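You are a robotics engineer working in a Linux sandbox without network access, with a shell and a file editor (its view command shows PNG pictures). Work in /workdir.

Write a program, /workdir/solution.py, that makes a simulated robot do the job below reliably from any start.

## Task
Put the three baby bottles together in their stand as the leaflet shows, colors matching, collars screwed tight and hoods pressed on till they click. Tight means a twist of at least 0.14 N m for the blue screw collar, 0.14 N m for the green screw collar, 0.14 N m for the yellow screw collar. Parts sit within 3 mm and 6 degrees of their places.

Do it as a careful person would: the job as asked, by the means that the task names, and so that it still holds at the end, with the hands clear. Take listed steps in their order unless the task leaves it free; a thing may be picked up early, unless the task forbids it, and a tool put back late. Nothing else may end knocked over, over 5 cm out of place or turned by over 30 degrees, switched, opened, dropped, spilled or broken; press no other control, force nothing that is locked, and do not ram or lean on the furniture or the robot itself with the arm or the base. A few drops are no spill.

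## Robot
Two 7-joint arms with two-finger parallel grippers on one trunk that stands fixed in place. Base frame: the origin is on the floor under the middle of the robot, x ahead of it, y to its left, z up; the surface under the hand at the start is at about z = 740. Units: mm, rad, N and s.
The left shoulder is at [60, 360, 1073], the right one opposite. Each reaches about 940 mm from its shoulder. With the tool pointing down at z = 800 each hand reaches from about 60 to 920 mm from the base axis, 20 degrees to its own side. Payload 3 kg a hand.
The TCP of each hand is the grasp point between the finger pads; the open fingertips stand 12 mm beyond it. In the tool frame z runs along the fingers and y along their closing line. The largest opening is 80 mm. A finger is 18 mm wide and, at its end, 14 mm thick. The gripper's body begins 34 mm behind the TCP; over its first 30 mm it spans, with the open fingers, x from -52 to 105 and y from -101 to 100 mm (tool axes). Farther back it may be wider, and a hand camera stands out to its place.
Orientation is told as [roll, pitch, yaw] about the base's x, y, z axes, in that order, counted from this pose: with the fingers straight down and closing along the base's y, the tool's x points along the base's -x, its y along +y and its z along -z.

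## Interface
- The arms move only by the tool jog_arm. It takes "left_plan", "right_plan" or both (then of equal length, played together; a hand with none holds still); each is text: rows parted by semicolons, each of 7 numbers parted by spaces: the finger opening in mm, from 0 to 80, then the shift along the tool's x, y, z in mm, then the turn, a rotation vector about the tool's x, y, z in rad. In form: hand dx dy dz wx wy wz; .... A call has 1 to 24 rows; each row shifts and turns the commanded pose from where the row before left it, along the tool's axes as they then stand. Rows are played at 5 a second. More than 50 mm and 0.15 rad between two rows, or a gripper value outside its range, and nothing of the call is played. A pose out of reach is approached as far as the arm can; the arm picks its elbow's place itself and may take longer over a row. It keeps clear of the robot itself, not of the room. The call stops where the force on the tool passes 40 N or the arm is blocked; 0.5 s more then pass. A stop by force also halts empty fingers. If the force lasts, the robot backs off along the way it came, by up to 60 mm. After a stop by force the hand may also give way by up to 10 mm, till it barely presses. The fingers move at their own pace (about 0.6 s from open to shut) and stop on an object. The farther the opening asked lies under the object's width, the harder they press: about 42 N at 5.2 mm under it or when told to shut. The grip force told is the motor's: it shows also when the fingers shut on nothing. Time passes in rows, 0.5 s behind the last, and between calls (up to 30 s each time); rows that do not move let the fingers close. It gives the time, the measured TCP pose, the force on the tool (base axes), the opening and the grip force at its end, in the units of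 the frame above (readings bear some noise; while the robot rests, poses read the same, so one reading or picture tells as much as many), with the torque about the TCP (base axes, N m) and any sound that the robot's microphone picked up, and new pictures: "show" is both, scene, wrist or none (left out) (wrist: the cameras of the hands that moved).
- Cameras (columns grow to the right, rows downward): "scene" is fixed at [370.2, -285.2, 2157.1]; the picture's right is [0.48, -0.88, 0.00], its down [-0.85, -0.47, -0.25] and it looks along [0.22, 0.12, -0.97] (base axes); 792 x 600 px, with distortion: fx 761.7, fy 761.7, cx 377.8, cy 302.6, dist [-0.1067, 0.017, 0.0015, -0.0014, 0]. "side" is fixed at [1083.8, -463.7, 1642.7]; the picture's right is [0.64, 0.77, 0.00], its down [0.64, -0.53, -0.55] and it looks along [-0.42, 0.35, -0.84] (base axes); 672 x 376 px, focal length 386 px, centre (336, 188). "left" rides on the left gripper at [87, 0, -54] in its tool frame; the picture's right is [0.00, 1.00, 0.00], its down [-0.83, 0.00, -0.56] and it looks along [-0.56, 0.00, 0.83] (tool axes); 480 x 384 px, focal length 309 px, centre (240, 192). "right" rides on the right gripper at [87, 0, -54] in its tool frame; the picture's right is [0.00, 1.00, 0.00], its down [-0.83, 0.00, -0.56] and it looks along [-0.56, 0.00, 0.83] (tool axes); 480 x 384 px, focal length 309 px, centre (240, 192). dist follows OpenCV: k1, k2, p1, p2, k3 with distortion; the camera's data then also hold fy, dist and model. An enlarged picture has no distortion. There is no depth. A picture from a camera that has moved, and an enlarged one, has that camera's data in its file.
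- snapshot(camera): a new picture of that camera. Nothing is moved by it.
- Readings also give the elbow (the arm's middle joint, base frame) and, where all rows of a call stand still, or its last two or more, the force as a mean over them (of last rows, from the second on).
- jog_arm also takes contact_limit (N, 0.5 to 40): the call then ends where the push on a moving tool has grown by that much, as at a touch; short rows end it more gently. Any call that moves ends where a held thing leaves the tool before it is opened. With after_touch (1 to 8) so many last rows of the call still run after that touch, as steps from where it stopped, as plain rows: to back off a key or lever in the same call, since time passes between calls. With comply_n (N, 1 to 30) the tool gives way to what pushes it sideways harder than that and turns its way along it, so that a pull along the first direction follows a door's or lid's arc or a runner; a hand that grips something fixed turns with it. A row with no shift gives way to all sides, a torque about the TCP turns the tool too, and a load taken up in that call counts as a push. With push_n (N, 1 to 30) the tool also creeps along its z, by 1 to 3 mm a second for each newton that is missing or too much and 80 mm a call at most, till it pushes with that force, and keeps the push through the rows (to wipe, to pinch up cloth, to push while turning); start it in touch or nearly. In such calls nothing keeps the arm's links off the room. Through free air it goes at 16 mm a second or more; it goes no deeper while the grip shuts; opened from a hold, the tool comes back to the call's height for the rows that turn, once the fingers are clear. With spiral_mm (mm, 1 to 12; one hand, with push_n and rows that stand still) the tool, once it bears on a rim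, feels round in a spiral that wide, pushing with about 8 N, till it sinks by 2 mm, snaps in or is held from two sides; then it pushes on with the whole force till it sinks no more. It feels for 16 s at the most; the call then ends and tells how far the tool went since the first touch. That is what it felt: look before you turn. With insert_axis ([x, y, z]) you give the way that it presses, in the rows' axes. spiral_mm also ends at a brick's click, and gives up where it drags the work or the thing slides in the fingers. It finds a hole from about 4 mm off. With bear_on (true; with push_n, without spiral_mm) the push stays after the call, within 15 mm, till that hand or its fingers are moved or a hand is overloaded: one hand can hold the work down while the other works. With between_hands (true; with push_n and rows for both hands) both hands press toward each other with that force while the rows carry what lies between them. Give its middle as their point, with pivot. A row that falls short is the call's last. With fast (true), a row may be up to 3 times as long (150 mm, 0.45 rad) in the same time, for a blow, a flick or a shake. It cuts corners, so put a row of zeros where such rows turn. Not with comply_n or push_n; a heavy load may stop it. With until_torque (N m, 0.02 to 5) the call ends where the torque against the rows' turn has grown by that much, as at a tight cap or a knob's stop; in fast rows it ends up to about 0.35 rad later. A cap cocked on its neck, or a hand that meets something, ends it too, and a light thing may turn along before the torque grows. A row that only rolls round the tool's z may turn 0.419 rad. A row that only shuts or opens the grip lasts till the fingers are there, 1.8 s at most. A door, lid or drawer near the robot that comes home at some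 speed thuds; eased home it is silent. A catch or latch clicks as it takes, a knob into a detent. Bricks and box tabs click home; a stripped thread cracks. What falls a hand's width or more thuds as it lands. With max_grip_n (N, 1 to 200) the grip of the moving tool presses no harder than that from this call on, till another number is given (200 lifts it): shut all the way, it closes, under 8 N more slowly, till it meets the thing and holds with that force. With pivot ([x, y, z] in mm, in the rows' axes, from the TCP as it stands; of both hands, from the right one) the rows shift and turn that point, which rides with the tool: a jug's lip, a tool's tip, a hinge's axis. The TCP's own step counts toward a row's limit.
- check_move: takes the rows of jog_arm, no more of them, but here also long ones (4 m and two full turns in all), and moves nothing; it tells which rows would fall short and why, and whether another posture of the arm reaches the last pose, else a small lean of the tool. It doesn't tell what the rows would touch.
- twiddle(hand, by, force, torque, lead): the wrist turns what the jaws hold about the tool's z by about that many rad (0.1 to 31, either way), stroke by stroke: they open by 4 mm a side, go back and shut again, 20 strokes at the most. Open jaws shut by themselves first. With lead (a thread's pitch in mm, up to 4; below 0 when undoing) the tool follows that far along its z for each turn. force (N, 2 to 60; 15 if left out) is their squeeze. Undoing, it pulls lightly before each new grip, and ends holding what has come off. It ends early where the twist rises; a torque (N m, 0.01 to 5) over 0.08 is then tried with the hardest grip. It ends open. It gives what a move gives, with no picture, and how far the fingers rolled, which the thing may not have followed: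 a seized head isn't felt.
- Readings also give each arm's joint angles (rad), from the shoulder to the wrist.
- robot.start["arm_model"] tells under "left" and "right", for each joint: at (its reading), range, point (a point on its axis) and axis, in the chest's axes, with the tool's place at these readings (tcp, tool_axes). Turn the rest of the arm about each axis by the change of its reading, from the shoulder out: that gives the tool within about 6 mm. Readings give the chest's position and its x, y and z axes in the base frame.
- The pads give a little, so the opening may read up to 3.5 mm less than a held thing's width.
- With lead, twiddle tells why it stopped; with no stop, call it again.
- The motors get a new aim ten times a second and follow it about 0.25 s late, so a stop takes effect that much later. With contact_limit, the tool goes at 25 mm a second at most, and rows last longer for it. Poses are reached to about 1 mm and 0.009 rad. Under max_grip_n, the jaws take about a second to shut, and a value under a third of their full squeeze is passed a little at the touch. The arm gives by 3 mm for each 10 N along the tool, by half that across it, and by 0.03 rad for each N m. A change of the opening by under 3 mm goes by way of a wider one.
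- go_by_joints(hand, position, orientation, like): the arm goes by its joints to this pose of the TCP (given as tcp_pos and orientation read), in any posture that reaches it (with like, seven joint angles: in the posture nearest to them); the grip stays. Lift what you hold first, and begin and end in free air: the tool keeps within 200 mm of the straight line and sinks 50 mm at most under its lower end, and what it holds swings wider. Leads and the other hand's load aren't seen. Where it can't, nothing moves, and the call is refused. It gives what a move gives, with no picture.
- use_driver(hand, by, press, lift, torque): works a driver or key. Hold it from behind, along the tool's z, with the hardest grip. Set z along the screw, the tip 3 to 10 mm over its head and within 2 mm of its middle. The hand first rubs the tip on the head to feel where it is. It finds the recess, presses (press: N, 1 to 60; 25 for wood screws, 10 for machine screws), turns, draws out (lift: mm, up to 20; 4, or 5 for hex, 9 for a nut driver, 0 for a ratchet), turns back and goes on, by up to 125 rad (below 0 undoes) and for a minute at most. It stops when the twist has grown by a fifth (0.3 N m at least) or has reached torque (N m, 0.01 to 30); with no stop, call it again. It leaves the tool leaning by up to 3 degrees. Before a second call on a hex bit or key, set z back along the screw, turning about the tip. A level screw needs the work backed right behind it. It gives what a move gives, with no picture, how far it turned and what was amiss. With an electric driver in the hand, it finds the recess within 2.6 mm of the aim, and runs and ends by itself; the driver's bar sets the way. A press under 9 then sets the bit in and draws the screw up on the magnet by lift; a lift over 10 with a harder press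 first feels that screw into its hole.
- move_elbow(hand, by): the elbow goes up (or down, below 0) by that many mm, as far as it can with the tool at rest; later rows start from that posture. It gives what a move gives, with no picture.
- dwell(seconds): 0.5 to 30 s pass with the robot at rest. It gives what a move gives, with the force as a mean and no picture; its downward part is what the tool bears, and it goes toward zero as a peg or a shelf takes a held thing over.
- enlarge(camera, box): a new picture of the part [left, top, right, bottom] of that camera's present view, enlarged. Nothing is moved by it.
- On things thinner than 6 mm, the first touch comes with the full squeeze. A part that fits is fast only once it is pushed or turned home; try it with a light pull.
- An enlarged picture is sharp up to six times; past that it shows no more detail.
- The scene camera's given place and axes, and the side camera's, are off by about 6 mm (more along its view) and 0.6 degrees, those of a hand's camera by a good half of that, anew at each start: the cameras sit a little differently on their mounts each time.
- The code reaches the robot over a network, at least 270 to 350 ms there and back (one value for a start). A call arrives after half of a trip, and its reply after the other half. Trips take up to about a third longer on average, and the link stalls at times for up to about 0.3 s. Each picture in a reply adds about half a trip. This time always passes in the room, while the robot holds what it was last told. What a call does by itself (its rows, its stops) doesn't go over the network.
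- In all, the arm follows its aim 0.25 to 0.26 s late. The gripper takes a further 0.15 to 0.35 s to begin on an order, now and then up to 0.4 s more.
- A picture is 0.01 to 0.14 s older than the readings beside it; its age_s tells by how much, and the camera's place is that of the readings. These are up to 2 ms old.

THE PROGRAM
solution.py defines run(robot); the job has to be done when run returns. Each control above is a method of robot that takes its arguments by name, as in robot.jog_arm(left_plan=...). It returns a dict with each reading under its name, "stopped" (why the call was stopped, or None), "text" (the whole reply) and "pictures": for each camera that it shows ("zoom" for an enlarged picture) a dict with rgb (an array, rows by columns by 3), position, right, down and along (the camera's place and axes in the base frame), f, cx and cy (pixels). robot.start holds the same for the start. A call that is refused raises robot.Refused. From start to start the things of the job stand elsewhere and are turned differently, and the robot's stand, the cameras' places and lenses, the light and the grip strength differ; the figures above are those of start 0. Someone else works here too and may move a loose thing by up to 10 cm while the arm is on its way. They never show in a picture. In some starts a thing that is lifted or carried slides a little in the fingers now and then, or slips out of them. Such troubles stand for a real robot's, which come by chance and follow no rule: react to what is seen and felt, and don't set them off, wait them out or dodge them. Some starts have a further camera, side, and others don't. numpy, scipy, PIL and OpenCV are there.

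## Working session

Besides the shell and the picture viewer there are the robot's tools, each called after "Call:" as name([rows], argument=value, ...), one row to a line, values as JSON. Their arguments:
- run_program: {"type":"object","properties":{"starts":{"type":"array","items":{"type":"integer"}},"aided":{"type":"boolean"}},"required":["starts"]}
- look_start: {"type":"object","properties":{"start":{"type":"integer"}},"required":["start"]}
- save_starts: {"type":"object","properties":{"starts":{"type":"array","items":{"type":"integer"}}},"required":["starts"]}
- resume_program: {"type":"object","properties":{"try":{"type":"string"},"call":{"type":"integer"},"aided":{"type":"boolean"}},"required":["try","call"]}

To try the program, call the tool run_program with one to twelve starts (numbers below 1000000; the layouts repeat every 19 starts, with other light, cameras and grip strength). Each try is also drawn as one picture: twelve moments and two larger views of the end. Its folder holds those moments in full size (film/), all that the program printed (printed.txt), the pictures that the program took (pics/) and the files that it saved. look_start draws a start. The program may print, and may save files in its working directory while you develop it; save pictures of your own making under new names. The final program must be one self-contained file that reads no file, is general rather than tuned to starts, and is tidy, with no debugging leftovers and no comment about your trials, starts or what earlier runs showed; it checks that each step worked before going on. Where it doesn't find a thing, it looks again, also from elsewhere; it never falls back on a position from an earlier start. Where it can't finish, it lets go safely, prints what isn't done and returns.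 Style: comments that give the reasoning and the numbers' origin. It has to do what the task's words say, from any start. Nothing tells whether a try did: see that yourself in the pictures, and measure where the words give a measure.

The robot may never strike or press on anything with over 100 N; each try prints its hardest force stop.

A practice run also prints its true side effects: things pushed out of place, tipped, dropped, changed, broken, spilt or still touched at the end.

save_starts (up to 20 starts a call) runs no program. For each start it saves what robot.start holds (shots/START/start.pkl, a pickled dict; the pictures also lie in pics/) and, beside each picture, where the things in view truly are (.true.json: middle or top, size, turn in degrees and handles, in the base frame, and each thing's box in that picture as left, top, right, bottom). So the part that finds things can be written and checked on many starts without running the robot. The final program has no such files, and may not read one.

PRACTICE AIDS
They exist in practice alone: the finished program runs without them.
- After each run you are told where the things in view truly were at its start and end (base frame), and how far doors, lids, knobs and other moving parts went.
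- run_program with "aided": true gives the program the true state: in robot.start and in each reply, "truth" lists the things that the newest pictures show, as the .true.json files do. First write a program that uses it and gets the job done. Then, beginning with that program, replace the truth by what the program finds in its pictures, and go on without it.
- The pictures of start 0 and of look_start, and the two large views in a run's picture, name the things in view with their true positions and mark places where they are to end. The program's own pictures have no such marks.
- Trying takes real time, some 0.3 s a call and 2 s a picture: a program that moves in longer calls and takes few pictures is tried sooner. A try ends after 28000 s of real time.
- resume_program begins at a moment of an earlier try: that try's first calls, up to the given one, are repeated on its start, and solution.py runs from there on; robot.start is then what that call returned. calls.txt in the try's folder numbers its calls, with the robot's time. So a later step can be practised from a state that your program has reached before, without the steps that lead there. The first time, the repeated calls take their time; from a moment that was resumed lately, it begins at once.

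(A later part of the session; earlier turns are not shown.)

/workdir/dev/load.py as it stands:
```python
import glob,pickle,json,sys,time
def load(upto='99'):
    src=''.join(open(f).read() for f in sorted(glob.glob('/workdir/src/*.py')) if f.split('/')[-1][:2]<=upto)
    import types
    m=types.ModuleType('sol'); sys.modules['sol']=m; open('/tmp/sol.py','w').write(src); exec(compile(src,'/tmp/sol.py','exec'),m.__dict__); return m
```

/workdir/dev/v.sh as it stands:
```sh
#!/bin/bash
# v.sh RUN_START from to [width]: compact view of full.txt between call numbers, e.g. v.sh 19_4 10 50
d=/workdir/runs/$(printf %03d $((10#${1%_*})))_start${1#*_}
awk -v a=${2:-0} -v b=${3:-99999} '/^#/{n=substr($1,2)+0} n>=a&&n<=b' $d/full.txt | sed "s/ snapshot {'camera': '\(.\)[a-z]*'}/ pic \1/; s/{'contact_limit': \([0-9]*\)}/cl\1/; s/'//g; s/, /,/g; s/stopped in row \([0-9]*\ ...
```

```bash
cd /workdir; dev/v.sh 24_15 380 500 | head -190
```

```text
#380 feel/approach r n=3 cl4 p=[752.4,-150.3,878.1] o=[-0.002,-0.002,1.393] F=[0.7,-0.2,-0.5] Tz=0.01 w=61.2
#381 feel/approach r n=6 cl4 p=[752.2,-150.8,868.3] o=[-0.002,-0.002,1.393] F=[-0.5,-0.1,-0.2] Tz=0.03 w=61.2
#382 grip/close_on r n=1 {g: 200} p=[752.2,-150.8,868.3] o=[-0.002,-0.002,1.393] F=[-0.3,0.2,0.7] Tz=-0.03 w=40.9
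#383 screw/work r n=4 {push_n: 28} p=[754.0,-149.8,867.8] o=[-0.009,-0.006,1.392] F=[-5.9,-1.2,26.6] Tz=0.0 w=40.9 | nipple [754,-150,869] t1 | yellow collar [754,-150,852] t1
#384 screw/work r n=22 {push_n: 28,until_torque: 0.24} p=[754.7,-150.4,867.8] o=[-0.002,-0.004,1.26] F=[-2.0,-1.1,2.5] Tz=0.01 w=40.7 STOP r3 torque grew by the amount asked | green bottle [761,-75,800] t0 | yellow bottl
#385 release/let_go r n=2 p=[754.8,-150.3,867.8] o=[-0.003,-0.004,1.26] F=[-1.2,-1.2,1.7] Tz=-0.01 w=40.7
#386 grip/release r n=1 {g: 200} p=[754.8,-150.3,867.7] o=[-0.003,-0.004,1.26] F=[-0.6,0.2,-0.7] Tz=0.0 w=54.8
#387 move/let_go r n=4 p=[754.7,-150.2,892.2] o=[-0.003,-0.004,1.26] F=[-0.3,-0.1,-0.2] Tz=0.01 w=54.8
#388 roll/screw r n=4 p=[754.5,-150.2,891.7] o=[0.0,-0.005,0.784] F=[0.7,-0.1,-0.5] Tz=-0.01 w=54.8
#389 move/go r n=8 p=[751.8,-149.1,893.7] o=[0.0,-0.005,0.784] F=[0.2,0.4,-0.3] Tz=0.02 w=61.7
#390 pic r
 stand {blue: np.float64(0.85),green: np.float64(1.08),yellow: np.float64(0.79)} [0.9 0.1] 0.007
 inspect yellow collar [ 0.22 -0.03 -0.02 0.04 -2.36 -0. -0.01] [0.75 1. ] 1.8
 CHORE put the collar on the green bottle
#391 move/go r n=15 p=[560.1,-52.5,825.6] o=[0.001,-0.005,0.592] F=[-0.3,0.0,0.5] Tz=0.02 w=61.7
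#392 pic r
#393 feel/approach r n=8 cl4 p=[558.9,-50.1,774.7] o=[0.0,-0.005,0.592] F=[-0.6,-0.3,0.0] Tz=0.01 w=61.7
#394 feel/approach r n=9 cl4 p=[558.8,-50.8,755.4] o=[0.001,-0.005,0.592] F=[-0.2,-0.4,-0.7] Tz=-0.04 w=61.7
#395 grip/close_on r n=1 {g: 25} p=[558.8,-50.7,755.5] o=[0.001,-0.005,0.592] F=[0.0,0.1,0.0] Tz=-0.03 w=47.0
#396 pic r
 held [ 1.1 0.6 15.5] [-1. 0. 0.] 0.47
#397 move/pick r n=3 p=[559.0,-50.9,770.2] o=[0.001,-0.005,0.592] F=[0.4,0.2,-0.5] Tz=-0.04 w=47.0 | green collar [559,-51,763] t0
#398 move/go r n=24 p=[761.9,-74.1,936.9] o=[0.0,-0.005,0.723] F=[-0.2,0.3,-0.5] Tz=-0.01 w=47.0 | green collar [762,-74,929] t0
#399 pic r
 stand {blue: np.float64(1.04),green: np.float64(1.07),yellow: np.float64(1.06)} [0.9 0.3] 0.003
 grip [-2.91,-0.32,2.77,0.0,-0.01] [0.92]
 grip [-0.74] [0.73]
 inspect green bottle [-0.13 -0. 0. 0. 0. 0. 0. ] [0.8] 1.7
#400 move/lower2 r n=3 p=[763.7,-71.5,934.0] o=[0.0,-0.007,0.723] F=[0.4,0.0,0.3] Tz=-0.01 w=47.0 | green collar [764,-71,927] t0
DROP green collar
#401 grip/lower2 r n=1 {g: 200} p=[763.7,-71.5,933.9] o=[0.0,-0.005,0.723] F=[-0.2,0.9,-0.2] Tz=0.01 w=59.2
EVENT [764,-71,927,0] -> green collar [762,-74,864] t17 | green collar [762,-74,864] t17
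#402 move/lower2 r n=3 p=[763.8,-71.5,943.7] o=[0.0,-0.007,0.722] F=[0.7,0.0,-0.1] Tz=0.0 w=59.2
#403 grip/lower2 r n=1 {g: 25} p=[763.7,-71.5,943.6] o=[0.0,-0.005,0.723] F=[0.0,-0.2,0.1] Tz=0.0 w=0.1
While trying to put the collar on the green bottle: dropped on purpose.

#404 move/recover l n=2 p=[418.1,519.9,1030.3] o=[0.0,-0.003,-0.002] F=[0.5,0.9,0.1] Tz=-0.01 w=59.9
#405 dwell {seconds: 1}
#406 grip/release r n=1 {g: 200} p=[763.7,-71.5,943.6] o=[0.0,-0.005,0.723] F=[0.0,0.4,-0.4] Tz=-0.02 w=13.7
#407 move/recover r n=2 p=[763.7,-71.5,943.6] o=[0.0,-0.005,0.723] F=[-0.3,0.0,-0.1] Tz=0.01 w=13.7
 CHORE check the yellow bottle
#408 move/go r n=7 p=[755.7,-150.4,928.7] o=[-0.003,-0.005,0.78] F=[-0.2,-0.2,0.3] Tz=0.0 w=62.0
#409 pic r
 stand {blue: np.float64(0.96),green: np.float64(1.2),yellow: np.float64(0.79)} [-0.6 -0.3] -0.003
 inspect yellow collar [ 0. -0.03 -0.09 -0. -2.32 -0.01 -0.01] [0.73 1. ] 1.8
 CHORE check the green bottle
#410 move/go r n=7 p=[761.9,-73.8,934.3] o=[0.0,-0.004,0.722] F=[1.1,-0.6,0.2] Tz=0.0 w=62.0
#411 pic r
 stand {blue: np.float64(1.04),green: np.float64(1.09),yellow: np.float64(1.01)} [0.5 0.5] 0.004
 inspect green collar [ 0. -0. 0.07 0.04 2.68 -0.02 -0.01] [0.78 0.57] 1.6
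 askew [0.05 0.05 1. ] 0.69
#412 move/go r n=4 p=[763.2,-73.7,934.5] o=[0.0,-0.003,0.873] F=[-0.1,-0.7,-0.2] Tz=0.02 w=62.0
#413 pic r
 stand {blue: np.float64(0.96),green: np.float64(1.11),yellow: np.float64(0.86)} [-0.2 -0.1] -0.0
 inspect green collar [-0.12 0.05 0.06 0.25 7.13 -0.08 0.04] [0.83 0.74] 1.6
 askew [0.04 0.05 1. ] 0.7
#414 move/go r n=15 p=[762.8,-74.0,935.7] o=[0.007,-0.002,-0.925] F=[0.1,0.2,-0.5] Tz=-0.03 w=62.0
#415 pic r
 stand {blue: np.float64(1.03),green: np.float64(0.84),yellow: np.float64(0.62)} [ 0.1 -1.3] 0.003
 inspect green collar [ 0.18 -0.77 0.34 0.16 1.33 -0.02 0.03] [0.76 0.93] 1.2
 CHORE check the blue bottle
#416 move/go r n=15 p=[769.4,-0.3,942.0] o=[0.0,-0.002,0.506] F=[-0.2,-0.4,0.5] Tz=-0.01 w=40.7
#417 pic r
 stand {blue: np.float64(1.11),green: np.float64(1.0),yellow: np.float64(0.48)} [0.6 1.3] -0.001
 inspect nipple [ 0.16 -0.21 0.03 0.14 -1.35 -0. -0.01] [0.77 1. ] 1.5
 CHORE draw the stand within reach
#418 move/go r n=7 p=[763.2,-75.1,936.3] o=[-0.004,-0.005,0.719] F=[-0.1,0.2,-0.3] Tz=0.02 w=61.7
#419 pic r
 stand {blue: np.float64(0.82),green: np.float64(1.12),yellow: np.float64(0.97)} [-0.7 0.5] -0.001
#420 feel/approach r n=8 cl4 p=[761.7,-74.5,883.8] o=[-0.004,-0.005,0.721] F=[0.2,-0.2,-0.2] Tz=0.0 w=61.7
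#421 feel/approach r n=9 cl4 p=[762.9,-74.2,865.6] o=[-0.004,-0.005,0.721] F=[0.2,0.0,-0.1] Tz=-0.01 w=61.7
#422 grip/close_on r n=1 {g: 200} p=[762.8,-74.1,865.7] o=[-0.004,-0.005,0.721] F=[-0.8,0.1,0.0] Tz=-0.01 w=47.5
#423 feel/draw_stand_near r n=5 cl8 p=[757.1,-79.8,866.9] o=[-0.004,-0.007,0.719] F=[0.6,0.8,2.9] Tz=0.0 w=47.5 | green bottle [758,-78,801] t4 | nipple [756,-81,871] t2 | green collar [757,-80,865] t17
#424 release/let_go r n=2 p=[757.2,-79.5,866.8] o=[-0.004,-0.007,0.719] F=[0.9,0.5,2.7] Tz=0.01 w=47.5
#425 grip/release r n=1 {g: 200} p=[756.5,-80.0,866.0] o=[-0.003,-0.005,0.719] F=[0.4,-0.6,0.5] Tz=-0.02 w=61.5 | green bottle [760,-76,800] t0 | nipple [761,-75,869] t0 | green collar [762,-74,864] t18
#426 move/let_go r n=6 p=[756.5,-80.4,936.5] o=[-0.004,-0.007,0.719] F=[-0.9,0.5,0.1] Tz=-0.02 w=61.5
#427 move/go r n=8 p=[633.9,-130.7,1029.1] o=[0.005,-0.004,0.386] F=[-0.3,-0.1,0.5] Tz=0.02 w=79.8
#428 pic r
 stand {blue: np.float64(1.25),green: np.float64(1.19),yellow: np.float64(0.94)} [5.6 5.3] -0.004
 CHORE screw the green collar tight
#429 move/go r n=9 p=[761.6,-74.7,899.3] o=[0.0,-0.005,0.721] F=[-0.4,-0.2,0.0] Tz=-0.01 w=61.9
#430 pic r
 stand {blue: np.float64(0.76),green: np.float64(1.1),yellow: np.float64(0.95)} [-0.4 -0.1] 0.006
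 inspect green collar [-0.55 0.57 0.04 0.1 3. -0.03 -0.02] [0.77 0.52] 1.3
#431 roll/screw r n=7 p=[762.7,-74.8,899.0] o=[0.0,0.003,2.688] F=[-0.8,-0.2,-0.2] Tz=0.02 w=61.9
#432 feel/approach r n=3 cl4 p=[761.4,-74.5,894.8] o=[0.0,0.003,2.686] F=[0.0,-0.2,-0.6] Tz=0.0 w=61.9
#433 feel/approach r n=9 cl4 p=[760.8,-74.3,874.8] o=[0.0,0.003,2.686] F=[-0.9,-0.2,0.5] Tz=0.0 w=61.9
#434 grip/close_on r n=1 {g: 200} p=[760.8,-74.4,874.9] o=[0.0,0.003,2.686] F=[-0.8,0.0,-0.3] Tz=-0.02 w=45.6
While trying to screw the green collar tight: the fingers shut to 45.6 mm on the green collar.

#435 move/recover l n=2 p=[418.1,519.8,1030.3] o=[0.0,-0.003,-0.002] F=[0.1,-0.6,-0.1] Tz=0.01 w=59.9
#436 grip/release r n=1 {g: 200} p=[760.8,-74.4,874.9] o=[0.0,0.003,2.686] F=[0.1,-0.1,0.0] Tz=0.01 w=59.3
#437 move/recover r n=6 p=[761.3,-73.8,929.7] o=[0.0,0.003,2.686] F=[0.9,0.7,0.5] Tz=-0.01 w=59.3
 CHORE check the yellow bottle
#438 move/go r n=18 p=[755.1,-149.2,928.7] o=[-0.002,-0.007,0.782] F=[-0.9,0.4,-0.3] Tz=-0.02 w=61.7
#439 pic r
 stand {blue: np.float64(0.97),green: np.float64(1.27),yellow: np.float64(0.77)} [ 0.2 -0.4] -0.005
 inspect yellow collar [ 0. -0.03 -0.12 -0.03 -2.2 -0.01 -0.01] [0.73 1. ] 1.8
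 CHORE check the green bottle
#440 move/go r n=7 p=[761.4,-75.1,934.4] o=[0.0,-0.005,0.722] F=[0.7,-0.6,-0.7] Tz=0.01 w=61.7
#441 pic r
 stand {blue: np.float64(0.98),green: np.float64(1.14),yellow: np.float64(1.02)} [0. 0.5] 0.004
 inspect green collar [-0.13 0.03 -0. 0.06 2.61 -0.02 -0.02] [0.79 0.54] 1.3
 askew [0.05 0.05 1. ] 0.65
#442 move/go r n=14 p=[767.3,-70.1,934.8] o=[0.003,-0.002,-0.925] F=[0.1,0.0,0.5] Tz=-0.02 w=65.5
#443 feel/approach r n=8 cl4 p=[766.5,-70.6,884.2] o=[0.003,-0.002,-0.925] F=[0.5,-0.7,0.4] Tz=-0.01 w=65.5
#444 feel/approach r n=9 cl4 p=[766.9,-70.0,865.1] o=[0.003,-0.002,-0.925] F=[0.1,0.7,-0.1] Tz=-0.02 w=65.5
#445 grip/close_on r n=1 {g: 25} p=[766.9,-70.1,865.1] o=[0.003,-0.002,-0.925] F=[-0.2,-0.9,-0.5] Tz=0.01 w=48.1 | green bottle [762,-74,801] t2 | nipple [766,-71,870] t4 | green collar [767,-70,867] t15
#446 feel/straighten r n=5 cl8 p=[761.3,-75.5,868.2] o=[0.003,-0.002,-0.925] F=[-0.8,0.8,0.1] Tz=-0.02 w=48.1 | green bottle [760,-75,800] t0 | nipple [761,-75,869] t0 | green collar [762,-75,869] t15
#447 feel/straighten r n=6 cl4 p=[761.7,-74.9,866.6] o=[0.007,-0.002,-0.925] F=[0.0,-0.4,0.5] Tz=-0.04 w=48.1 STOP r3 force
#448 grip/release r n=1 {g: 200} p=[761.8,-75.0,866.8] o=[0.009,-0.002,-0.925] F=[0.6,0.1,0.0] Tz=-0.01 w=62.0 | green collar [760,-75,858] t0
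#449 move/let_go r n=6 p=[760.6,-74.9,937.6] o=[0.009,-0.002,-0.925] F=[-0.6,0.5,0.4] Tz=-0.01 w=62.0
While trying to check the green bottle: it had jammed askew in its ring.

#450 move/recover l n=2 p=[418.1,519.9,1030.3] o=[0.0,-0.003,-0.002] F=[-0.6,-0.9,0.0] Tz=0.0 w=59.9
#451 move/recover r n=2 p=[760.7,-75.0,937.4] o=[0.007,-0.002,-0.925] F=[-0.4,0.4,0.1] Tz=-0.01 w=62.0
 CHORE check the yellow bottle
#452 move/go r n=17 p=[755.1,-150.2,929.3] o=[0.004,0.002,0.783] F=[0.2,0.3,0.2] Tz=0.04 w=62.0
#453 pic r
 stand {blue: np.float64(0.86),green: np.float64(1.19),yellow: np.float64(0.78)} [-0.1 -0.7] -0.003
 inspect yellow collar [-0.07 -0.01 -0.07 0.01 -2.39 -0.01 -0. ] [0.75 1. ] 1.7
 CHORE check the green bottle
#454 move/go r n=7 p=[761.0,-75.5,934.5] o=[0.005,0.0,0.722] F=[0.4,0.2,-0.3] Tz=-0.02 w=62.0
#455 pic r
 stand {blue: np.float64(0.97),green: np.float64(1.13),yellow: np.float64(0.99)} [0.1 0.7] 0.003
 inspect green collar [-0.21 0.05 -0.06 0.01 -2.63 -0.01 0. ] [0.77 1. ] 1.3
 CHORE check the blue bottle
#456 move/park r n=17 p=[421.0,-522.4,1031.8] o=[-0.002,0.002,-0.002] F=[0.1,0.9,0.5] Tz=0.01 w=62.0
#457 move/go l n=18 p=[766.9,-0.3,942.7] o=[0.004,-0.004,-0.508] F=[0.2,0.4,-0.1] Tz=0.0 w=41.2
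#458 pic l
 stand {blue: np.float64(0.99),green: np.float64(0.93),yellow: np.float64(0.86)} [-1.2 -0.1] -0.005
 inspect nipple [ 0.36 -0.9 -0.04 0.38 -0.08 0. 0.01] [0.79 1. ] 1.7
 CHORE screw the green collar tight
#459 move/park l n=18 p=[418.2,519.8,1030.5] o=[0.0,-0.002,-0.002] F=[0.3,-0.4,-0.5] Tz=-0.02 w=41.2
#460 move/go r n=18 p=[759.7,-74.9,899.7] o=[0.003,0.002,0.721] F=[0.0,-0.2,-0.7] Tz=0.0 w=62.0
#461 pic r
 stand {blue: np.float64(0.99),green: np.float64(1.12),yellow: np.float64(0.89)} [1. 0.2] 0.006
 inspect green collar [ 0.05 0.05 -0.08 -0.03 -2.24 0. -0. ] [0.75 1. ] 1.3
#462 roll/screw r n=4 p=[760.1,-75.3,899.3] o=[0.002,0.003,1.487] F=[-0.4,-1.2,-0.2] Tz=0.02 w=62.0
#463 feel/approach r n=4 cl4 p=[760.6,-74.5,889.2] o=[0.002,0.003,1.487] F=[0.0,-0.1,-0.1] Tz=-0.01 w=62.0
#464 feel/approach r n=9 cl4 p=[761.0,-73.2,869.0] o=[0.002,0.003,1.487] F=[0.8,1.2,-0.2] Tz=-0.01 w=62.0
#465 grip/close_on r n=1 {g: 200} p=[761.2,-73.3,869.3] o=[0.007,-0.002,1.487] F=[-0.7,0.3,0.0] Tz=-0.04 w=45.2
While trying to screw the green collar tight: the fingers shut to 45.2 mm on the green collar.

#466 move/recover l n=2 p=[418.6,519.5,1030.6] o=[0.0,-0.002,-0.002] F=[0.5,0.5,0.3] Tz=-0.05 w=41.2
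#467 grip/release r n=1 {g: 200} p=[761.2,-73.3,869.3] o=[0.007,-0.002,1.487] F=[1.3,-0.5,-0.1] Tz=0.02 w=59.3
#468 move/recover r n=6 p=[761.0,-73.3,930.9] o=[0.007,-0.002,1.487] F=[-0.2,0.4,0.1] Tz=0.02 w=59.3
 CHORE check the yellow bottle
#469 move/go r n=10 p=[753.9,-149.4,929.1] o=[0.007,0.004,0.778] F=[-0.7,0.0,-0.4] Tz=0.0 w=61.5
#470 pic r
 stand {blue: np.float64(0.74),green: np.float64(1.19),yellow: np.float64(0.75)} [-0.3 -0.6] -0.005
 inspect yellow collar [ 0.08 -0.06 -0.12 0.02 -2.42 -0.02 0. ] [0.73 1. ] 1.7
 CHORE check the green bottle
#471 move/go r n=7 p=[761.0,-75.4,929.5] o=[0.002,0.005,0.725] F=[-0.2,-0.1,1.1] Tz=0.03 w=61.5
#472 pic r
 stand {blue: np.float64(0.99),green: np.float64(1.06),yellow: np.float64(0.98)} [0.5 0.4] 0.004
 inspect green collar [-0.05 0. -0.03 0.04 2.34 -0.01 0.01] [0.78 1. ] 1.3
 CHORE check the blue bottle
#473 move/go r n=7 p=[770.7,0.1,940.9] o=[0.005,0.005,0.51] F=[-0.3,0.5,-0.4] Tz=0.03 w=40.3
#474 pic r
 stand {blue: np.float64(1.08),green: np.float64(0.94),yellow: np.float64(0.43)} [0.7 0.2] 0.001
 inspect nipple [-0.33 0.79 0.04 0.11 -1.39 -0. -0.01] [0.8 1. ] 1.5
 CHORE draw the stand within reach
#475 move/go r n=7 p=[762.3,-74.4,930.4] o=[0.0,0.002,0.725] F=[0.5,-0.3,0.6] Tz=0.01 w=61.1
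#476 pic r
 stand {blue: np.float64(0.97),green: np.float64(1.05),yellow: np.float64(0.98)} [-0.7 -0.1] -0.002
#477 feel/approach r n=8 cl4 p=[760.6,-74.2,880.3] o=[0.0,0.002,0.723] F=[1.3,-0.2,0.0] Tz=0.01 w=61.1
#478 feel/approach r n=9 cl4 p=[761.1,-74.4,859.7] o=[0.0,0.002,0.723] F=[-0.2,0.1,-0.4] Tz=-0.03 w=61.1
#479 grip/close_on r n=1 {g: 200} p=[761.4,-74.6,859.8] o=[0.0,0.002,0.725] F=[-0.5,0.6,-0.5] Tz=0.03 w=47.2
#480 feel/draw_stand_near r n=5 cl8 p=[756.6,-70.5,860.4] o=[-0.009,0.002,0.722] F=[1.6,-3.0,1.8] Tz=0.03 w=47.2 | bottle stand [757,-72,754] t0 y-96 | blue bottle [766,3,800] t0 | green bottle [756,-71,801] t0 | nipple 
#481 grip/release r n=1 {g: 200} p=[755.4,-68.6,859.3] o=[0.0,0.002,0.723] F=[0.4,-0.1,0.9] Tz=-0.02 w=61.0
#482 move/let_go r n=6 p=[755.6,-69.0,929.9] o=[0.0,0.002,0.723] F=[-0.3,-0.6,-0.5] Tz=0.0 w=61.0
#483 move/go r n=8 p=[635.4,-122.9,1033.5] o=[-0.002,0.002,0.398] F=[-1.1,0.2,-0.9] Tz=0.01 w=80.4
#484 pic r
 stand {blue: np.float64(1.22),green: np.float64(1.12),yellow: np.float64(0.97)} [ 1. -0.8] -0.005
 CHORE screw the green collar tight
#485 move/go r n=10 p=[758.2,-70.4,895.3] o=[0.007,0.004,0.726] F=[0.3,0.3,0.7] Tz=-0.02 w=61.8
#486 pic r
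 stand {blue: np.float64(0.94),green: np.float64(1.0),yellow: np.float64(0.75)} [-0.3 -0.3] 0.007
 inspect green collar [-0.28 0.13 -0.04 -0.01 2.9 0. -0.01] [0.75 1. ] 1.5
#487 roll/screw r n=4 p=[757.7,-70.7,894.3] o=[0.006,0.002,1.492] F=[-0.1,-0.2,-0.2] Tz=0.0 w=61.8
#488 feel/approach r n=3 cl4 p=[757.5,-70.9,889.2] o=[0.006,0.002,1.49] F=[0.6,-0.8,-0.3] Tz=0.04 w=61.8
#489 feel/approach r n=9 cl4 p=[756.8,-71.3,868.8] o=[0.006,0.002,1.49] F=[0.7,0.2,0.5] Tz=0.01 w=61.8
#490 grip/close_on r n=1 {g: 200} p=[756.9,-71.3,869.0] o=[0.004,0.002,1.49] F=[-0.6,-0.4,-0.1] Tz=0.0 w=45.6
While trying to screw the green collar tight: the fingers shut to 45.6 mm on the green collar.

#491 move/recover l n=2 p=[418.7,519.6,1030.5] o=[0.0,-0.002,-0.002] F=[0.8,1.1,-0.2] Tz=-0.02 w=41.2
#492 grip/release r n=1 {g: 200} p=[756.9,-71.3,869.1] o=[0.004,0.002,1.49] F=[0.0,-0.9,0.0] Tz=-0.02 w=59.8
#493 move/recover r n=6 p=[756.8,-71.3,930.3] o=[0.004,0.002,1.49] F=[-0.5,0.2,-0.4] Tz=-0.02 w=59.8
 CHORE check the yellow bottle
```

```bash
cd /workdir; cat dev/lg.py dev/pics.py dev/hook.py; ls dev runs
```

```text
import sys; sys.path.insert(0,'/workdir/dev')
from load import *
import numpy as np,cv2
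from scipy.spatial.transform import Rotation as Rot
np.set_printoptions(precision=2,suppress=True,linewidth=200)
def getlog(n):
    a,_,b=str(n).partition('_'); L=pickle.load(open(glob.glob(f'/workdir/runs/{int(a):03d}_start{b or "*"}')[0]+'/log.pkl','rb'))
    for _,_,r in L:
        for p in r['pictures'].values(): p['rgb']=cv2.imdecode(p['rgb'],1)
    return L
class Replay:
    """feeds the recorded replies; stops where the calls differ in kind"""
    class End(Exception): pass
    class Refused(Exception): pass
    def __init__(s,L,upto=1e9): s.L=L; s.start=L[0][2]; s.n=0; s.upto=upto
    def __getattr__(s,name):
        def call(**kw):
            s.n+=1
            if s.n>=len(s.L) or s.n>s.upto or s.L[s.n][0]!=name or set(kw)!=set(s.L[s.n][1]): raise Replay.End(s.n)
            return s.L[s.n][2]
        return call
def overlay(S,v,th,reach=3,size=380,gain=1.3):
    p,n,q,N=S.find_edges(v,th,reach); c,_=S.contour(v,th); c=v.project(th.place(c))
    lo=c.min(0)-12; sz=(c.max(0)-lo+12).max(); k=size/sz
    im=cv2.warpAffine(np.uint8(v.rgb[...,::-1]),np.array([[k,0,-k*lo[0]],[0,k,-k*lo[1]]]),(size,size),flags=cv2.INTER_CUBIC)
    im=np.uint8(np.clip(im*gain,0,255))
    for a in c: cv2.circle(im,tuple(np.int32((a-lo)*k+.5)),1,(0,0,255),-1)
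    for a in q: cv2.circle(im,tuple(np.int32((a-lo)*k+.5)),1,(255,255,255),-1)
    return im
def grid(ims,cols):
    while len(ims)%cols: ims.append(np.zeros_like(ims[0]))
    cv2.imwrite('/workdir/dev/sheet.png',np.vstack([np.hstack(ims[i:i+cols]) for i in range(0,len(ims),cols)]))
# pics.py RUN call call ... : sheet of the pictures taken at these calls
from lg import *
L=getlog(sys.argv[1]); ims=[]
for n in sys.argv[2:]:
    n=int(n)
    for c,p in L[n][2]['pictures'].items():
        im=np.ascontiguousarray(p['rgb'][...,::-1]); im=cv2.resize(im,(480,384)); im=np.uint8(np.clip(im*1.25,0,255))
        cv2.putText(im,f'{n} {c}',(5,15),0,.5,(0,255,255),1); ims.append(im)
grid(ims,min(len(ims),3))


# ---------------- dev hook (never in the final program)
import pickle as _pk, time as _tm, traceback as _tb, sys as _sys, builtins as _bi
_F=open('full.txt','w'); _N=[0]
def _w(*a): _bi.print(*a,file=_F,flush=True)
def note(*a): _w('     ',*a)
def print(*a): _w(*a); _bi.print(f'#{_N[0]}',*a)
def _nm(n): return n.replace('baby ','').replace('screw ','').replace('bottle h','h').replace('bottle n','n')
class _Spy:
    def __init__(s, robot):
        s.r=robot; s.start=robot.start; s.Refused=robot.Refused; s.log=[s.pack('start',{},robot.start)]; s.n=0; s.seen=[]; s.last=robot.start; s.tr(robot.start,False)
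    def pack(s,name,kw,r):
        r=dict(r); r['pictures']={c:{**p,'rgb':cv2.imencode('.png',p['rgb'])[1]} for c,p in r.get('pictures',{}).items()}
        return name,kw,r
    def tr(s,r,pr=True):
        out=[]; free=list(range(len(s.seen))); T=r.get('truth') or []
        pairs=sorted((np.abs(s.seen[i][1]-[*t['centre'],t['tilt']]).max(),k,i) for k,t in enumerate(T) for i in free if s.seen[i][0]==t['name'])
        done=set()
        for d,k,i in pairs:
            if k in done or i not in free: continue
            t=T[k]
            if 'nipple' in t['name'] and d>5 and sum('nipple' in x[0] for x in s.seen)<3: continue
            done.add(k); free.remove(i); v=np.array([*t['centre'],t['tilt']])
            if d>1.5:
                txt=f"{_nm(t['name'])} {[int(c) for c in t['centre']]} t{t['tilt']:.0f}"+(f" y{t['yaw']:.0f}" if 'stand' in t['name'] else '')
                out.append(txt)
                if d>9 and pr and all(np.linalg.norm(v[:3]-s.last[h+'_tcp_pos'])>(110 if 'stand' in t['name'] else 55) for h in ('left','right')): print('EVENT',[int(c) for c in s.seen[i][1]],'->',txt)
                s.seen[i][1]=v
        for k,t in enumerate(T):
            if k not in done: s.seen.append([t['name'],np.array([*t['centre'],t['tilt']])])
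        if out and pr: _w('   T:',' | '.join(out))
    def __getattr__(s,name):
        def call(**kw):
            r=getattr(s.r,name)(**kw); s.n+=1; _N[0]=s.n; s.log.append(s.pack(name,kw,r))
            if 'left_tcp_pos' in r: s.last=r
            if name=='jog_arm':
                for h in ('left','right'):
                    if h+'_plan' not in kw: continue
                    extra=[l for l in r['text'].split('\n') if not l.startswith(('left_','right_','chest','clock','left joints allow','right joints allow')) and l!=r['stopped']]
                    o={k:v for k,v in kw.items() if 'plan' not in k}
                    _w(f"#{s.n} t={r['clock']} {_sys._getframe(2).f_code.co_name}/{_sys._getframe(3).f_code.co_name} {h[0]} n={kw[h+'_plan'].count(';')+1} {o or ''} p={r[h+'_tcp_pos']} o={r[h+'_orientation']} F={r[h+'_contact_force']} Tz={r[h+'_torque'][2]} w={r[h+'_width']}",extra or '',('STOP '+r['stopped'][:210]) if r['stopped'] else '')
            else: _w(f"#{s.n} {name} {kw}", r['text'][:200] if name=='check_move' else '')
            s.tr(r)
            return r
        return call
_run=run
def run(robot):
    spy=_Spy(robot); t0=_tm.process_time(); w0=_tm.time()
    try: _run(spy)
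    except Exception: print(_tb.format_exc()[-900:])
    finally:
        _pk.dump(spy.log,open('log.pkl','wb')); print('cpu',round(_tm.process_time()-t0),'wall',round(_tm.time()-w0))
dev:
a.py
b.py
build.sh
builds
cap.py
col.py
e1.py
e2.py
e3.py
e4.py
e5.py
e6.py
e7.py
e8.py
e9.py
fix13.npy
hook.py
lay.png
lay.py
lg.py
lib.py
load.py
loc_20_13.pkl
loc_20_3.pkl
loc_20_4.pkl
loc_20_7.pkl
loc_23_15.pkl
m0.png
m12.png
m18.png
m6.png
mk.sh
mont.py
pics.py
prof.py
prof2.py
s2.sh
sheet.png
sheet.py
show.sh
sub.py
t_cal.py
t_detect.py
t_leaf.py
t_loc.py
t_plan.py
t_prof.py
t_vis.py
truth.txt
v.sh
v1.py
x1.py
x2.py
x3.py
x4.py
y1.py
y2.py
y3.py

runs:
002_start0
003_start13
004_start13
005_start13
006_start13
007_start13
008_start13
009_start13
010_start13
011_start13
012_start13
013_start13
014_start13
015_start13
016_start13
017_start13
018_start0
018_start1
018_start2
018_start3
018_start4
018_start5
018_start6
018_start7
019_start0
019_start1
019_start2
019_start3
019_start4
019_start5
019_start6
019_start7
020_start13
020_start3
020_start4
020_start7
021_start0
021_start1
021_start2
021_start6
022_start0
022_start1
022_start2
022_start6
023_start13
023_start15
023_start16
023_start3
024_start12
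024_start14
024_start15
024_start17
```

```bash
cd /workdir/dev; python3 pics.py 24_15 411 413 415 430 455 461; cd ..; dev/v.sh 24_17 600 750 | grep -v "^#.*\(move/\|grip/\|feel/\)" | head -120
```

```text
#601 pic r
 held [-1.4 0.3 26.2] [-0.5 1.3 0. ] 0.75
#605 pic r
 stand {blue: np.float64(0.91),green: np.float64(0.85),yellow: np.float64(0.79)} [ 0.3 -0.2] -0.003
 grip [-1.4,0.08,2.23,-0.0,0.03] [0.91]
 grip [-0.7] [0.81]
 inspect green bottle [0.1 1.91 0. 0. 0. 0. 0. ] [0.8] 0.4
DROP green hood
While trying to put the hood on the green bottle: dropped on purpose.

#611 dwell {seconds: 1}
 CHORE check the blue bottle
#616 pic l
 stand {blue: np.float64(1.13),green: np.float64(0.98),yellow: np.float64(0.87)} [-0.3 0.5] 0.003
 inspect blue hood [ 0. -0.13 -0.02 0.02 0.52 0. -0.02] [0.8 0.62] 1.3
 CHORE check the green bottle
#618 pic l
 stand {blue: np.float64(1.06),green: np.float64(0.78),yellow: np.float64(0.83)} [ 0. -0.1] 0.001
 inspect green hood [-0.16 -1.66 -0.18 0.24 -7.6 -0.04 -0.07] [0.82 0.8 ] 1.3
 askew [ 0.03 -0.1 0.99] 0.96
While trying to check the green bottle: it had jammed askew in its ring.

 CHORE check the blue bottle
#631 pic l
 stand {blue: np.float64(1.13),green: np.float64(1.28),yellow: np.float64(0.81)} [-0. 0.1] 0.0
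 inspect blue hood [-0.04 0.03 -0.05 0.01 0.79 -0.01 -0.02] [0.8 0.61] 1.2
 CHORE check the green bottle
#633 pic l
 stand {blue: np.float64(0.91),green: np.float64(1.05),yellow: np.float64(0.75)} [-0.2 -0.3] -0.001
 inspect green hood [ 0.11 -0.18 -0.28 0.19 -7.17 -0.03 -0.06] [0.76 0.66] 1.4
 askew [ 0.02 -0.12 0.99] 0.99
While trying to check the green bottle: it had jammed askew in its ring.

 CHORE check the blue bottle
#646 pic l
 stand {blue: np.float64(1.13),green: np.float64(1.13),yellow: np.float64(0.92)} [0.1 0.3] -0.0
 inspect blue hood [-0.09 -0.08 -0.16 -0.08 0.62 -0.01 -0.01] [0.8 0.68] 1.2
 CHORE check the green bottle
#648 pic l
 stand {blue: np.float64(0.9),green: np.float64(0.97),yellow: np.float64(0.73)} [ 0.2 -0.2] 0.001
 inspect green hood [ 0.94 0.15 -0.28 0.18 -7.44 -0.04 -0.05] [0.84 0.65] 1.7
 askew [ 0.02 -0.12 0.99] 0.96
While trying to check the green bottle: it had jammed askew in its ring.

 CHORE check the blue bottle
#660 pic l
 stand {blue: np.float64(1.11),green: np.float64(1.31),yellow: np.float64(0.99)} [0.2 0. ] 0.0
 inspect blue hood [-0.01 0. -0.13 -0.07 0.85 -0.01 -0.01] [0.8 0.62] 1.2
 CHORE check the green bottle
#662 pic l
 stand {blue: np.float64(0.89),green: np.float64(1.14),yellow: np.float64(0.74)} [-0.6 0.1] -0.001
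 inspect green hood [ 0.01 -0.07 -0.28 0.21 -7.09 -0.03 -0.06] [0.8 0.66] 1.7
 askew [ 0.03 -0.11 0.99] 1.0
While trying to check the green bottle: it had jammed askew in its ring.

 CHORE check the blue bottle
#675 pic l
 stand {blue: np.float64(1.19),green: np.float64(1.28),yellow: np.float64(1.0)} [0.1 0. ] -0.0
 inspect blue hood [ 0.12 0.13 -0.02 0.08 0.76 0. -0.02] [0.8 0.61] 1.2
 CHORE check the green bottle
#677 pic l
 stand {blue: np.float64(0.93),green: np.float64(1.13),yellow: np.float64(0.7)} [0.1 0.1] 0.0
 inspect green hood [ 0.1 -0.04 -0.22 -0.01 -4.33 0. -0.03] [0.81 0.32] 1.8
 askew [ 0.02 -0.1 0.99] 0.83
While trying to check the green bottle: it had jammed askew in its ring.

 CHORE check the blue bottle
#689 pic l
 stand {blue: np.float64(1.1),green: np.float64(1.27),yellow: np.float64(0.94)} [0.2 0. ] -0.001
 inspect blue hood [ 0.06 -0. -0. 0.06 0.46 0.01 -0.01] [0.8 0.55] 1.3
 CHORE check the yellow bottle
#692 pic r
 stand {blue: np.float64(0.79),green: np.float64(0.73),yellow: np.float64(0.86)} [ 0.3 -0.5] -0.003
 inspect yellow collar [ 0.01 0.07 -0.07 -0.1 -0.66 0.01 0. ] [0.75 1. ] 1.4
 CHORE press the green hood on
#695 pic l
 stand {blue: np.float64(1.0),green: np.float64(1.06),yellow: np.float64(0.71)} [-0.3 0.4] 0.003
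#701 press/press_again l n=5 {push_n: 8} p=[700.3,20.2,879.8] o=[0.005,0.0,-0.674] F=[-1.2,0.5,8.1] Tz=0.0 w=47.0
 press 8 [-1.36 0.2 6.83]
#702 press/press_again l n=5 {push_n: 16} p=[701.2,19.7,880.0] o=[0.005,-0.004,-0.673] F=[-2.2,0.5,15.8] Tz=0.01 w=47.0 | nipple [701,20,869] t1 | green hood [701,20,877] t1
 press 16 [-2.47 0.99 14.53]
#703 press/press_again l n=5 {push_n: 28} p=[702.6,18.7,879.7] o=[0.003,-0.014,-0.674] F=[-4.8,0.8,27.5] Tz=0.02 w=47.0 | green collar [701,20,852] t1
 press 28 [-4.13 0.69 25.65]
#704 release/let_go l n=2 p=[700.7,19.8,879.7] o=[0.005,-0.009,-0.674] F=[0.0,-0.2,6.3] Tz=0.02 w=47.0 | green collar [699,21,852] t1
#708 pic l
 stand {blue: np.float64(0.98),green: np.float64(1.12),yellow: np.float64(0.74)} [-0.2 -0. ] -0.0
 inspect green hood [-0.08 0.6 -0.06 -0.03 0.56 -0. -0.01] [0.82 0.57] 1.3
 CHORE put the hood on the yellow bottle
#710 pic l
#712 pic l
 stand {blue: np.float64(1.35),green: np.float64(1.33),yellow: np.float64(1.08)} [ 0.6 -0.4] 0.002
#714 pic l
#716 pic l
#718 pic l
 locate yellow hood [654. 188. 760.] [655.6 186.8 762. ] [-0.06 0.02 1. ] 0.68
#723 pic l
 held [-0.1 -0.2 25.7] [0.5 0.8 0. ] 0.73
#726 pic l
 stand {blue: np.float64(0.0),green: np.float64(1.09),yellow: np.float64(0.52)} [-0.6 0.4] 0.001
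 grip [-0.66,0.08,1.65,-0.0,0.03] [0.78]
 grip [-1.14] [0.72]
 inspect yellow bottle [ 0.07 -1.75 0. 0. 0. 0. 0. ] [0.75] 1.4
 short -0.2 [ 0. -0.2 -1.1]
#730 press/mount l n=5 {push_n: 8} p=[700.6,-55.8,880.4] o=[-0.002,-0.002,-0.761] F=[-0.6,-1.2,6.5] Tz=0.03 w=47.3
 press 8 [-1.53 0.46 6.57] heard: snap
#731 release/let_go l n=2 p=[700.7,-55.9,880.5] o=[-0.002,0.0,-0.761] F=[-1.1,-0.1,2.1] Tz=0.0 w=47.3
 CHORE check the yellow bottle
#735 pic l
 stand {blue: np.float64(0.0),green: np.float64(1.01),yellow: np.float64(0.84)} [ 0.2 -0.4] 0.001
 inspect yellow hood [ 0. -0.14 -0.09 -0.01 -3.52 -0.01 -0.02] [0.8 0.22] 1.4
 askew [-0.02 0.01 1. ] 0.46
#737 pic l
 stand {blue: np.float64(0.0),green: np.float64(0.97),yellow: np.float64(0.85)} [ 0.1 -0.1] -0.001
 inspect yellow hood [ 0.02 -0.12 -0.07 0.03 -3.67 -0.02 -0.02] [0.83 0.18] 1.4
 askew [-0.15 0.13 0.98] 0.3
#739 pic l
 stand {blue: np.float64(0.0),green: np.float64(0.95),yellow: np.float64(0.82)} [0.4 0. ] -0.006
 inspect yellow hood [-0.28 -0.22 -0.25 0.08 -5.12 -0.01 -0.04] [0.8 0.26] 1.3
 askew [-0.01 0.02 1. ] 0.4
While trying to check the yellow bottle: the yellow hood isnt seen to sit in its place.
```

View /workdir/dev/sheet.png

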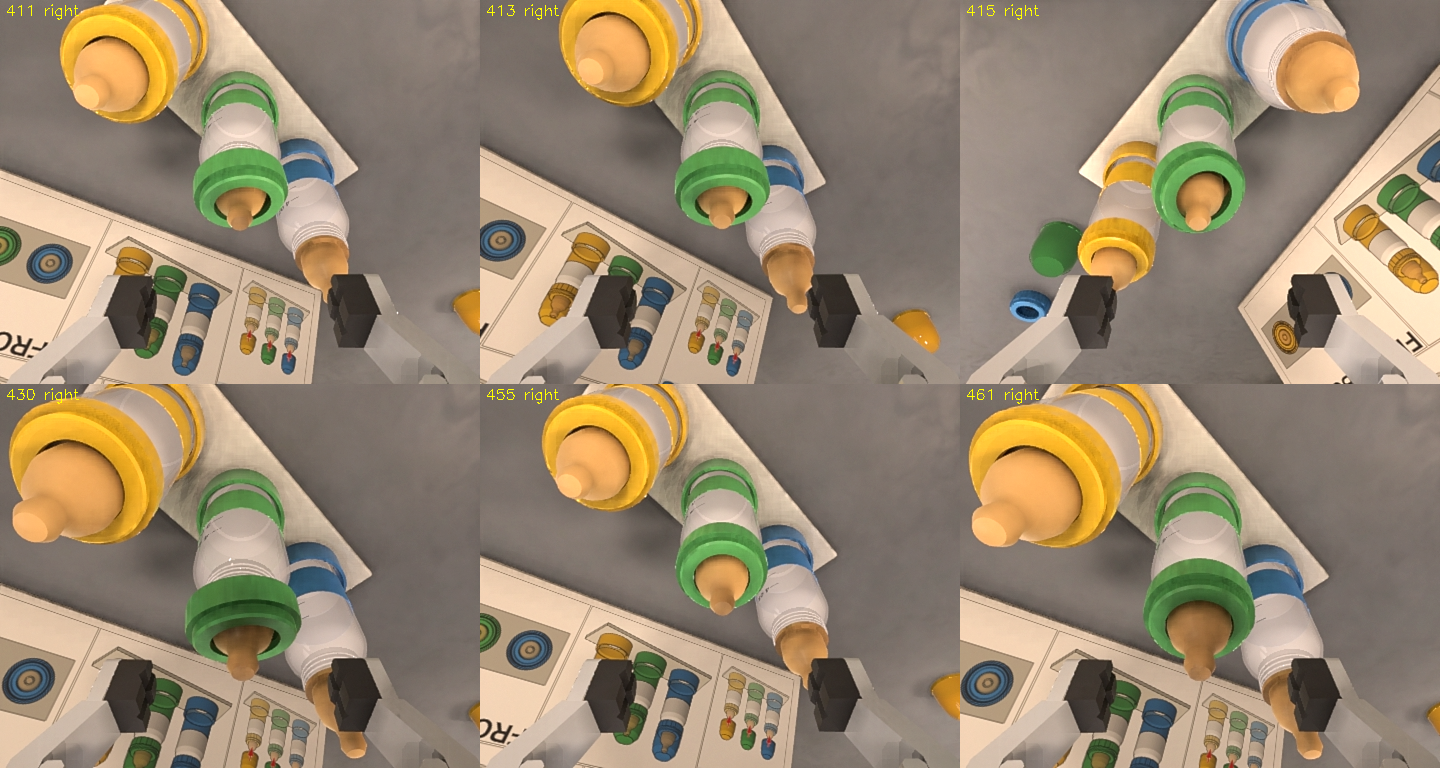

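```bash
cd /workdir/dev; cat load.py; python3 pics.py 24_17 616 618 633 708 735 739; cat t_vis.py | head -40
```

```text
import glob,pickle,json,sys,time
def load(upto='99'):
    src=''.join(open(f).read() for f in sorted(glob.glob('/workdir/src/*.py')) if f.split('/')[-1][:2]<=upto)
    import types
    m=types.ModuleType('sol'); sys.modules['sol']=m; open('/tmp/sol.py','w').write(src); exec(compile(src,'/tmp/sol.py','exec'),m.__dict__); return m
# offline: follow_stand / inspect on logged pictures, with the true places
from lg import *; import re
S=load()
def cam_err(run):
    return None
def world(L,upto):
    W={}
    for n,(name,kw,r) in enumerate(L[:upto+1]):
        T=r.get('truth') or []
        nips=[t for t in T if 'nipple' in t['name']]
        for t in T:
            if 'nipple' not in t['name']: W[t['name']]=t
        old=W.setdefault('nips',[])
        if len(nips)==3: W['nips']=nips
        else:
            for t in nips:
                if len(old)<3 and all(np.linalg.norm(np.subtract(t['centre'],o['centre']))>5 for o in old): old.append(t); continue
                d=[np.linalg.norm(np.subtract(t['centre'],o['centre'])) if not any(o is x for x in nips) else 1e9 for o in old]; old[int(np.argmin(d))]=t
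    return W
def parts(W):
    P=[]
    for n,t in list(W.items())+[('bottle nipple',t) for t in W['nips']]:
        if n=='nips' or 'stand' in n or 'leaflet' in n or 'brush' in n: continue
        kind='bottle' if 'baby bottle' in n else n.split()[-1]
        P.append(S.Thing(kind,'amber' if kind=='nipple' else n.split()[0],np.array(t['centre'],float)-S.SHAPES[kind].height/2*S.UP))
    return P
if __name__=='__main__':
  for run in sys.argv[1:]:
    L=getlog(run); last=L[0][2]; tc={}; V={'left':[],'right':[]}; err={}
    pics=[n for n,(name,kw,r) in enumerate(L) if name=='snapshot' and kw['camera'] in V]
    def view(n):
        c=L[n][1]['camera']; v=S.View(L[n][2]['pictures'][c]); tc.setdefault(c,v.table_colour()); v.sort_colours(tc[c]); return c,v
    k=next(i for i,n in enumerate(pics) if any('max_grip_n' in L[m][1] for m in range(n)))-1
    for n in pics[:k]: c,v=view(n); V[c].append(v)
    things,missing=S.take_stock(V['left']+V['right'],None)
    for c in V: err[c]=S.camera_error(V[c],things)
    rings0=[t for t in things if t.kind=='ring']; st0=world(L,pics[k])['baby bottle stand']
    for n in pics[k:]:
        c,v=view(n); v=v.corrected(err[c]); W=world(L,n); st=W['baby bottle stand']
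        r=next(L[m][2] for m in range(n,0,-1) if 'left_tcp_pos' in L[m][2]); tcp=np.array(r[c+'_tcp_pos'])
```

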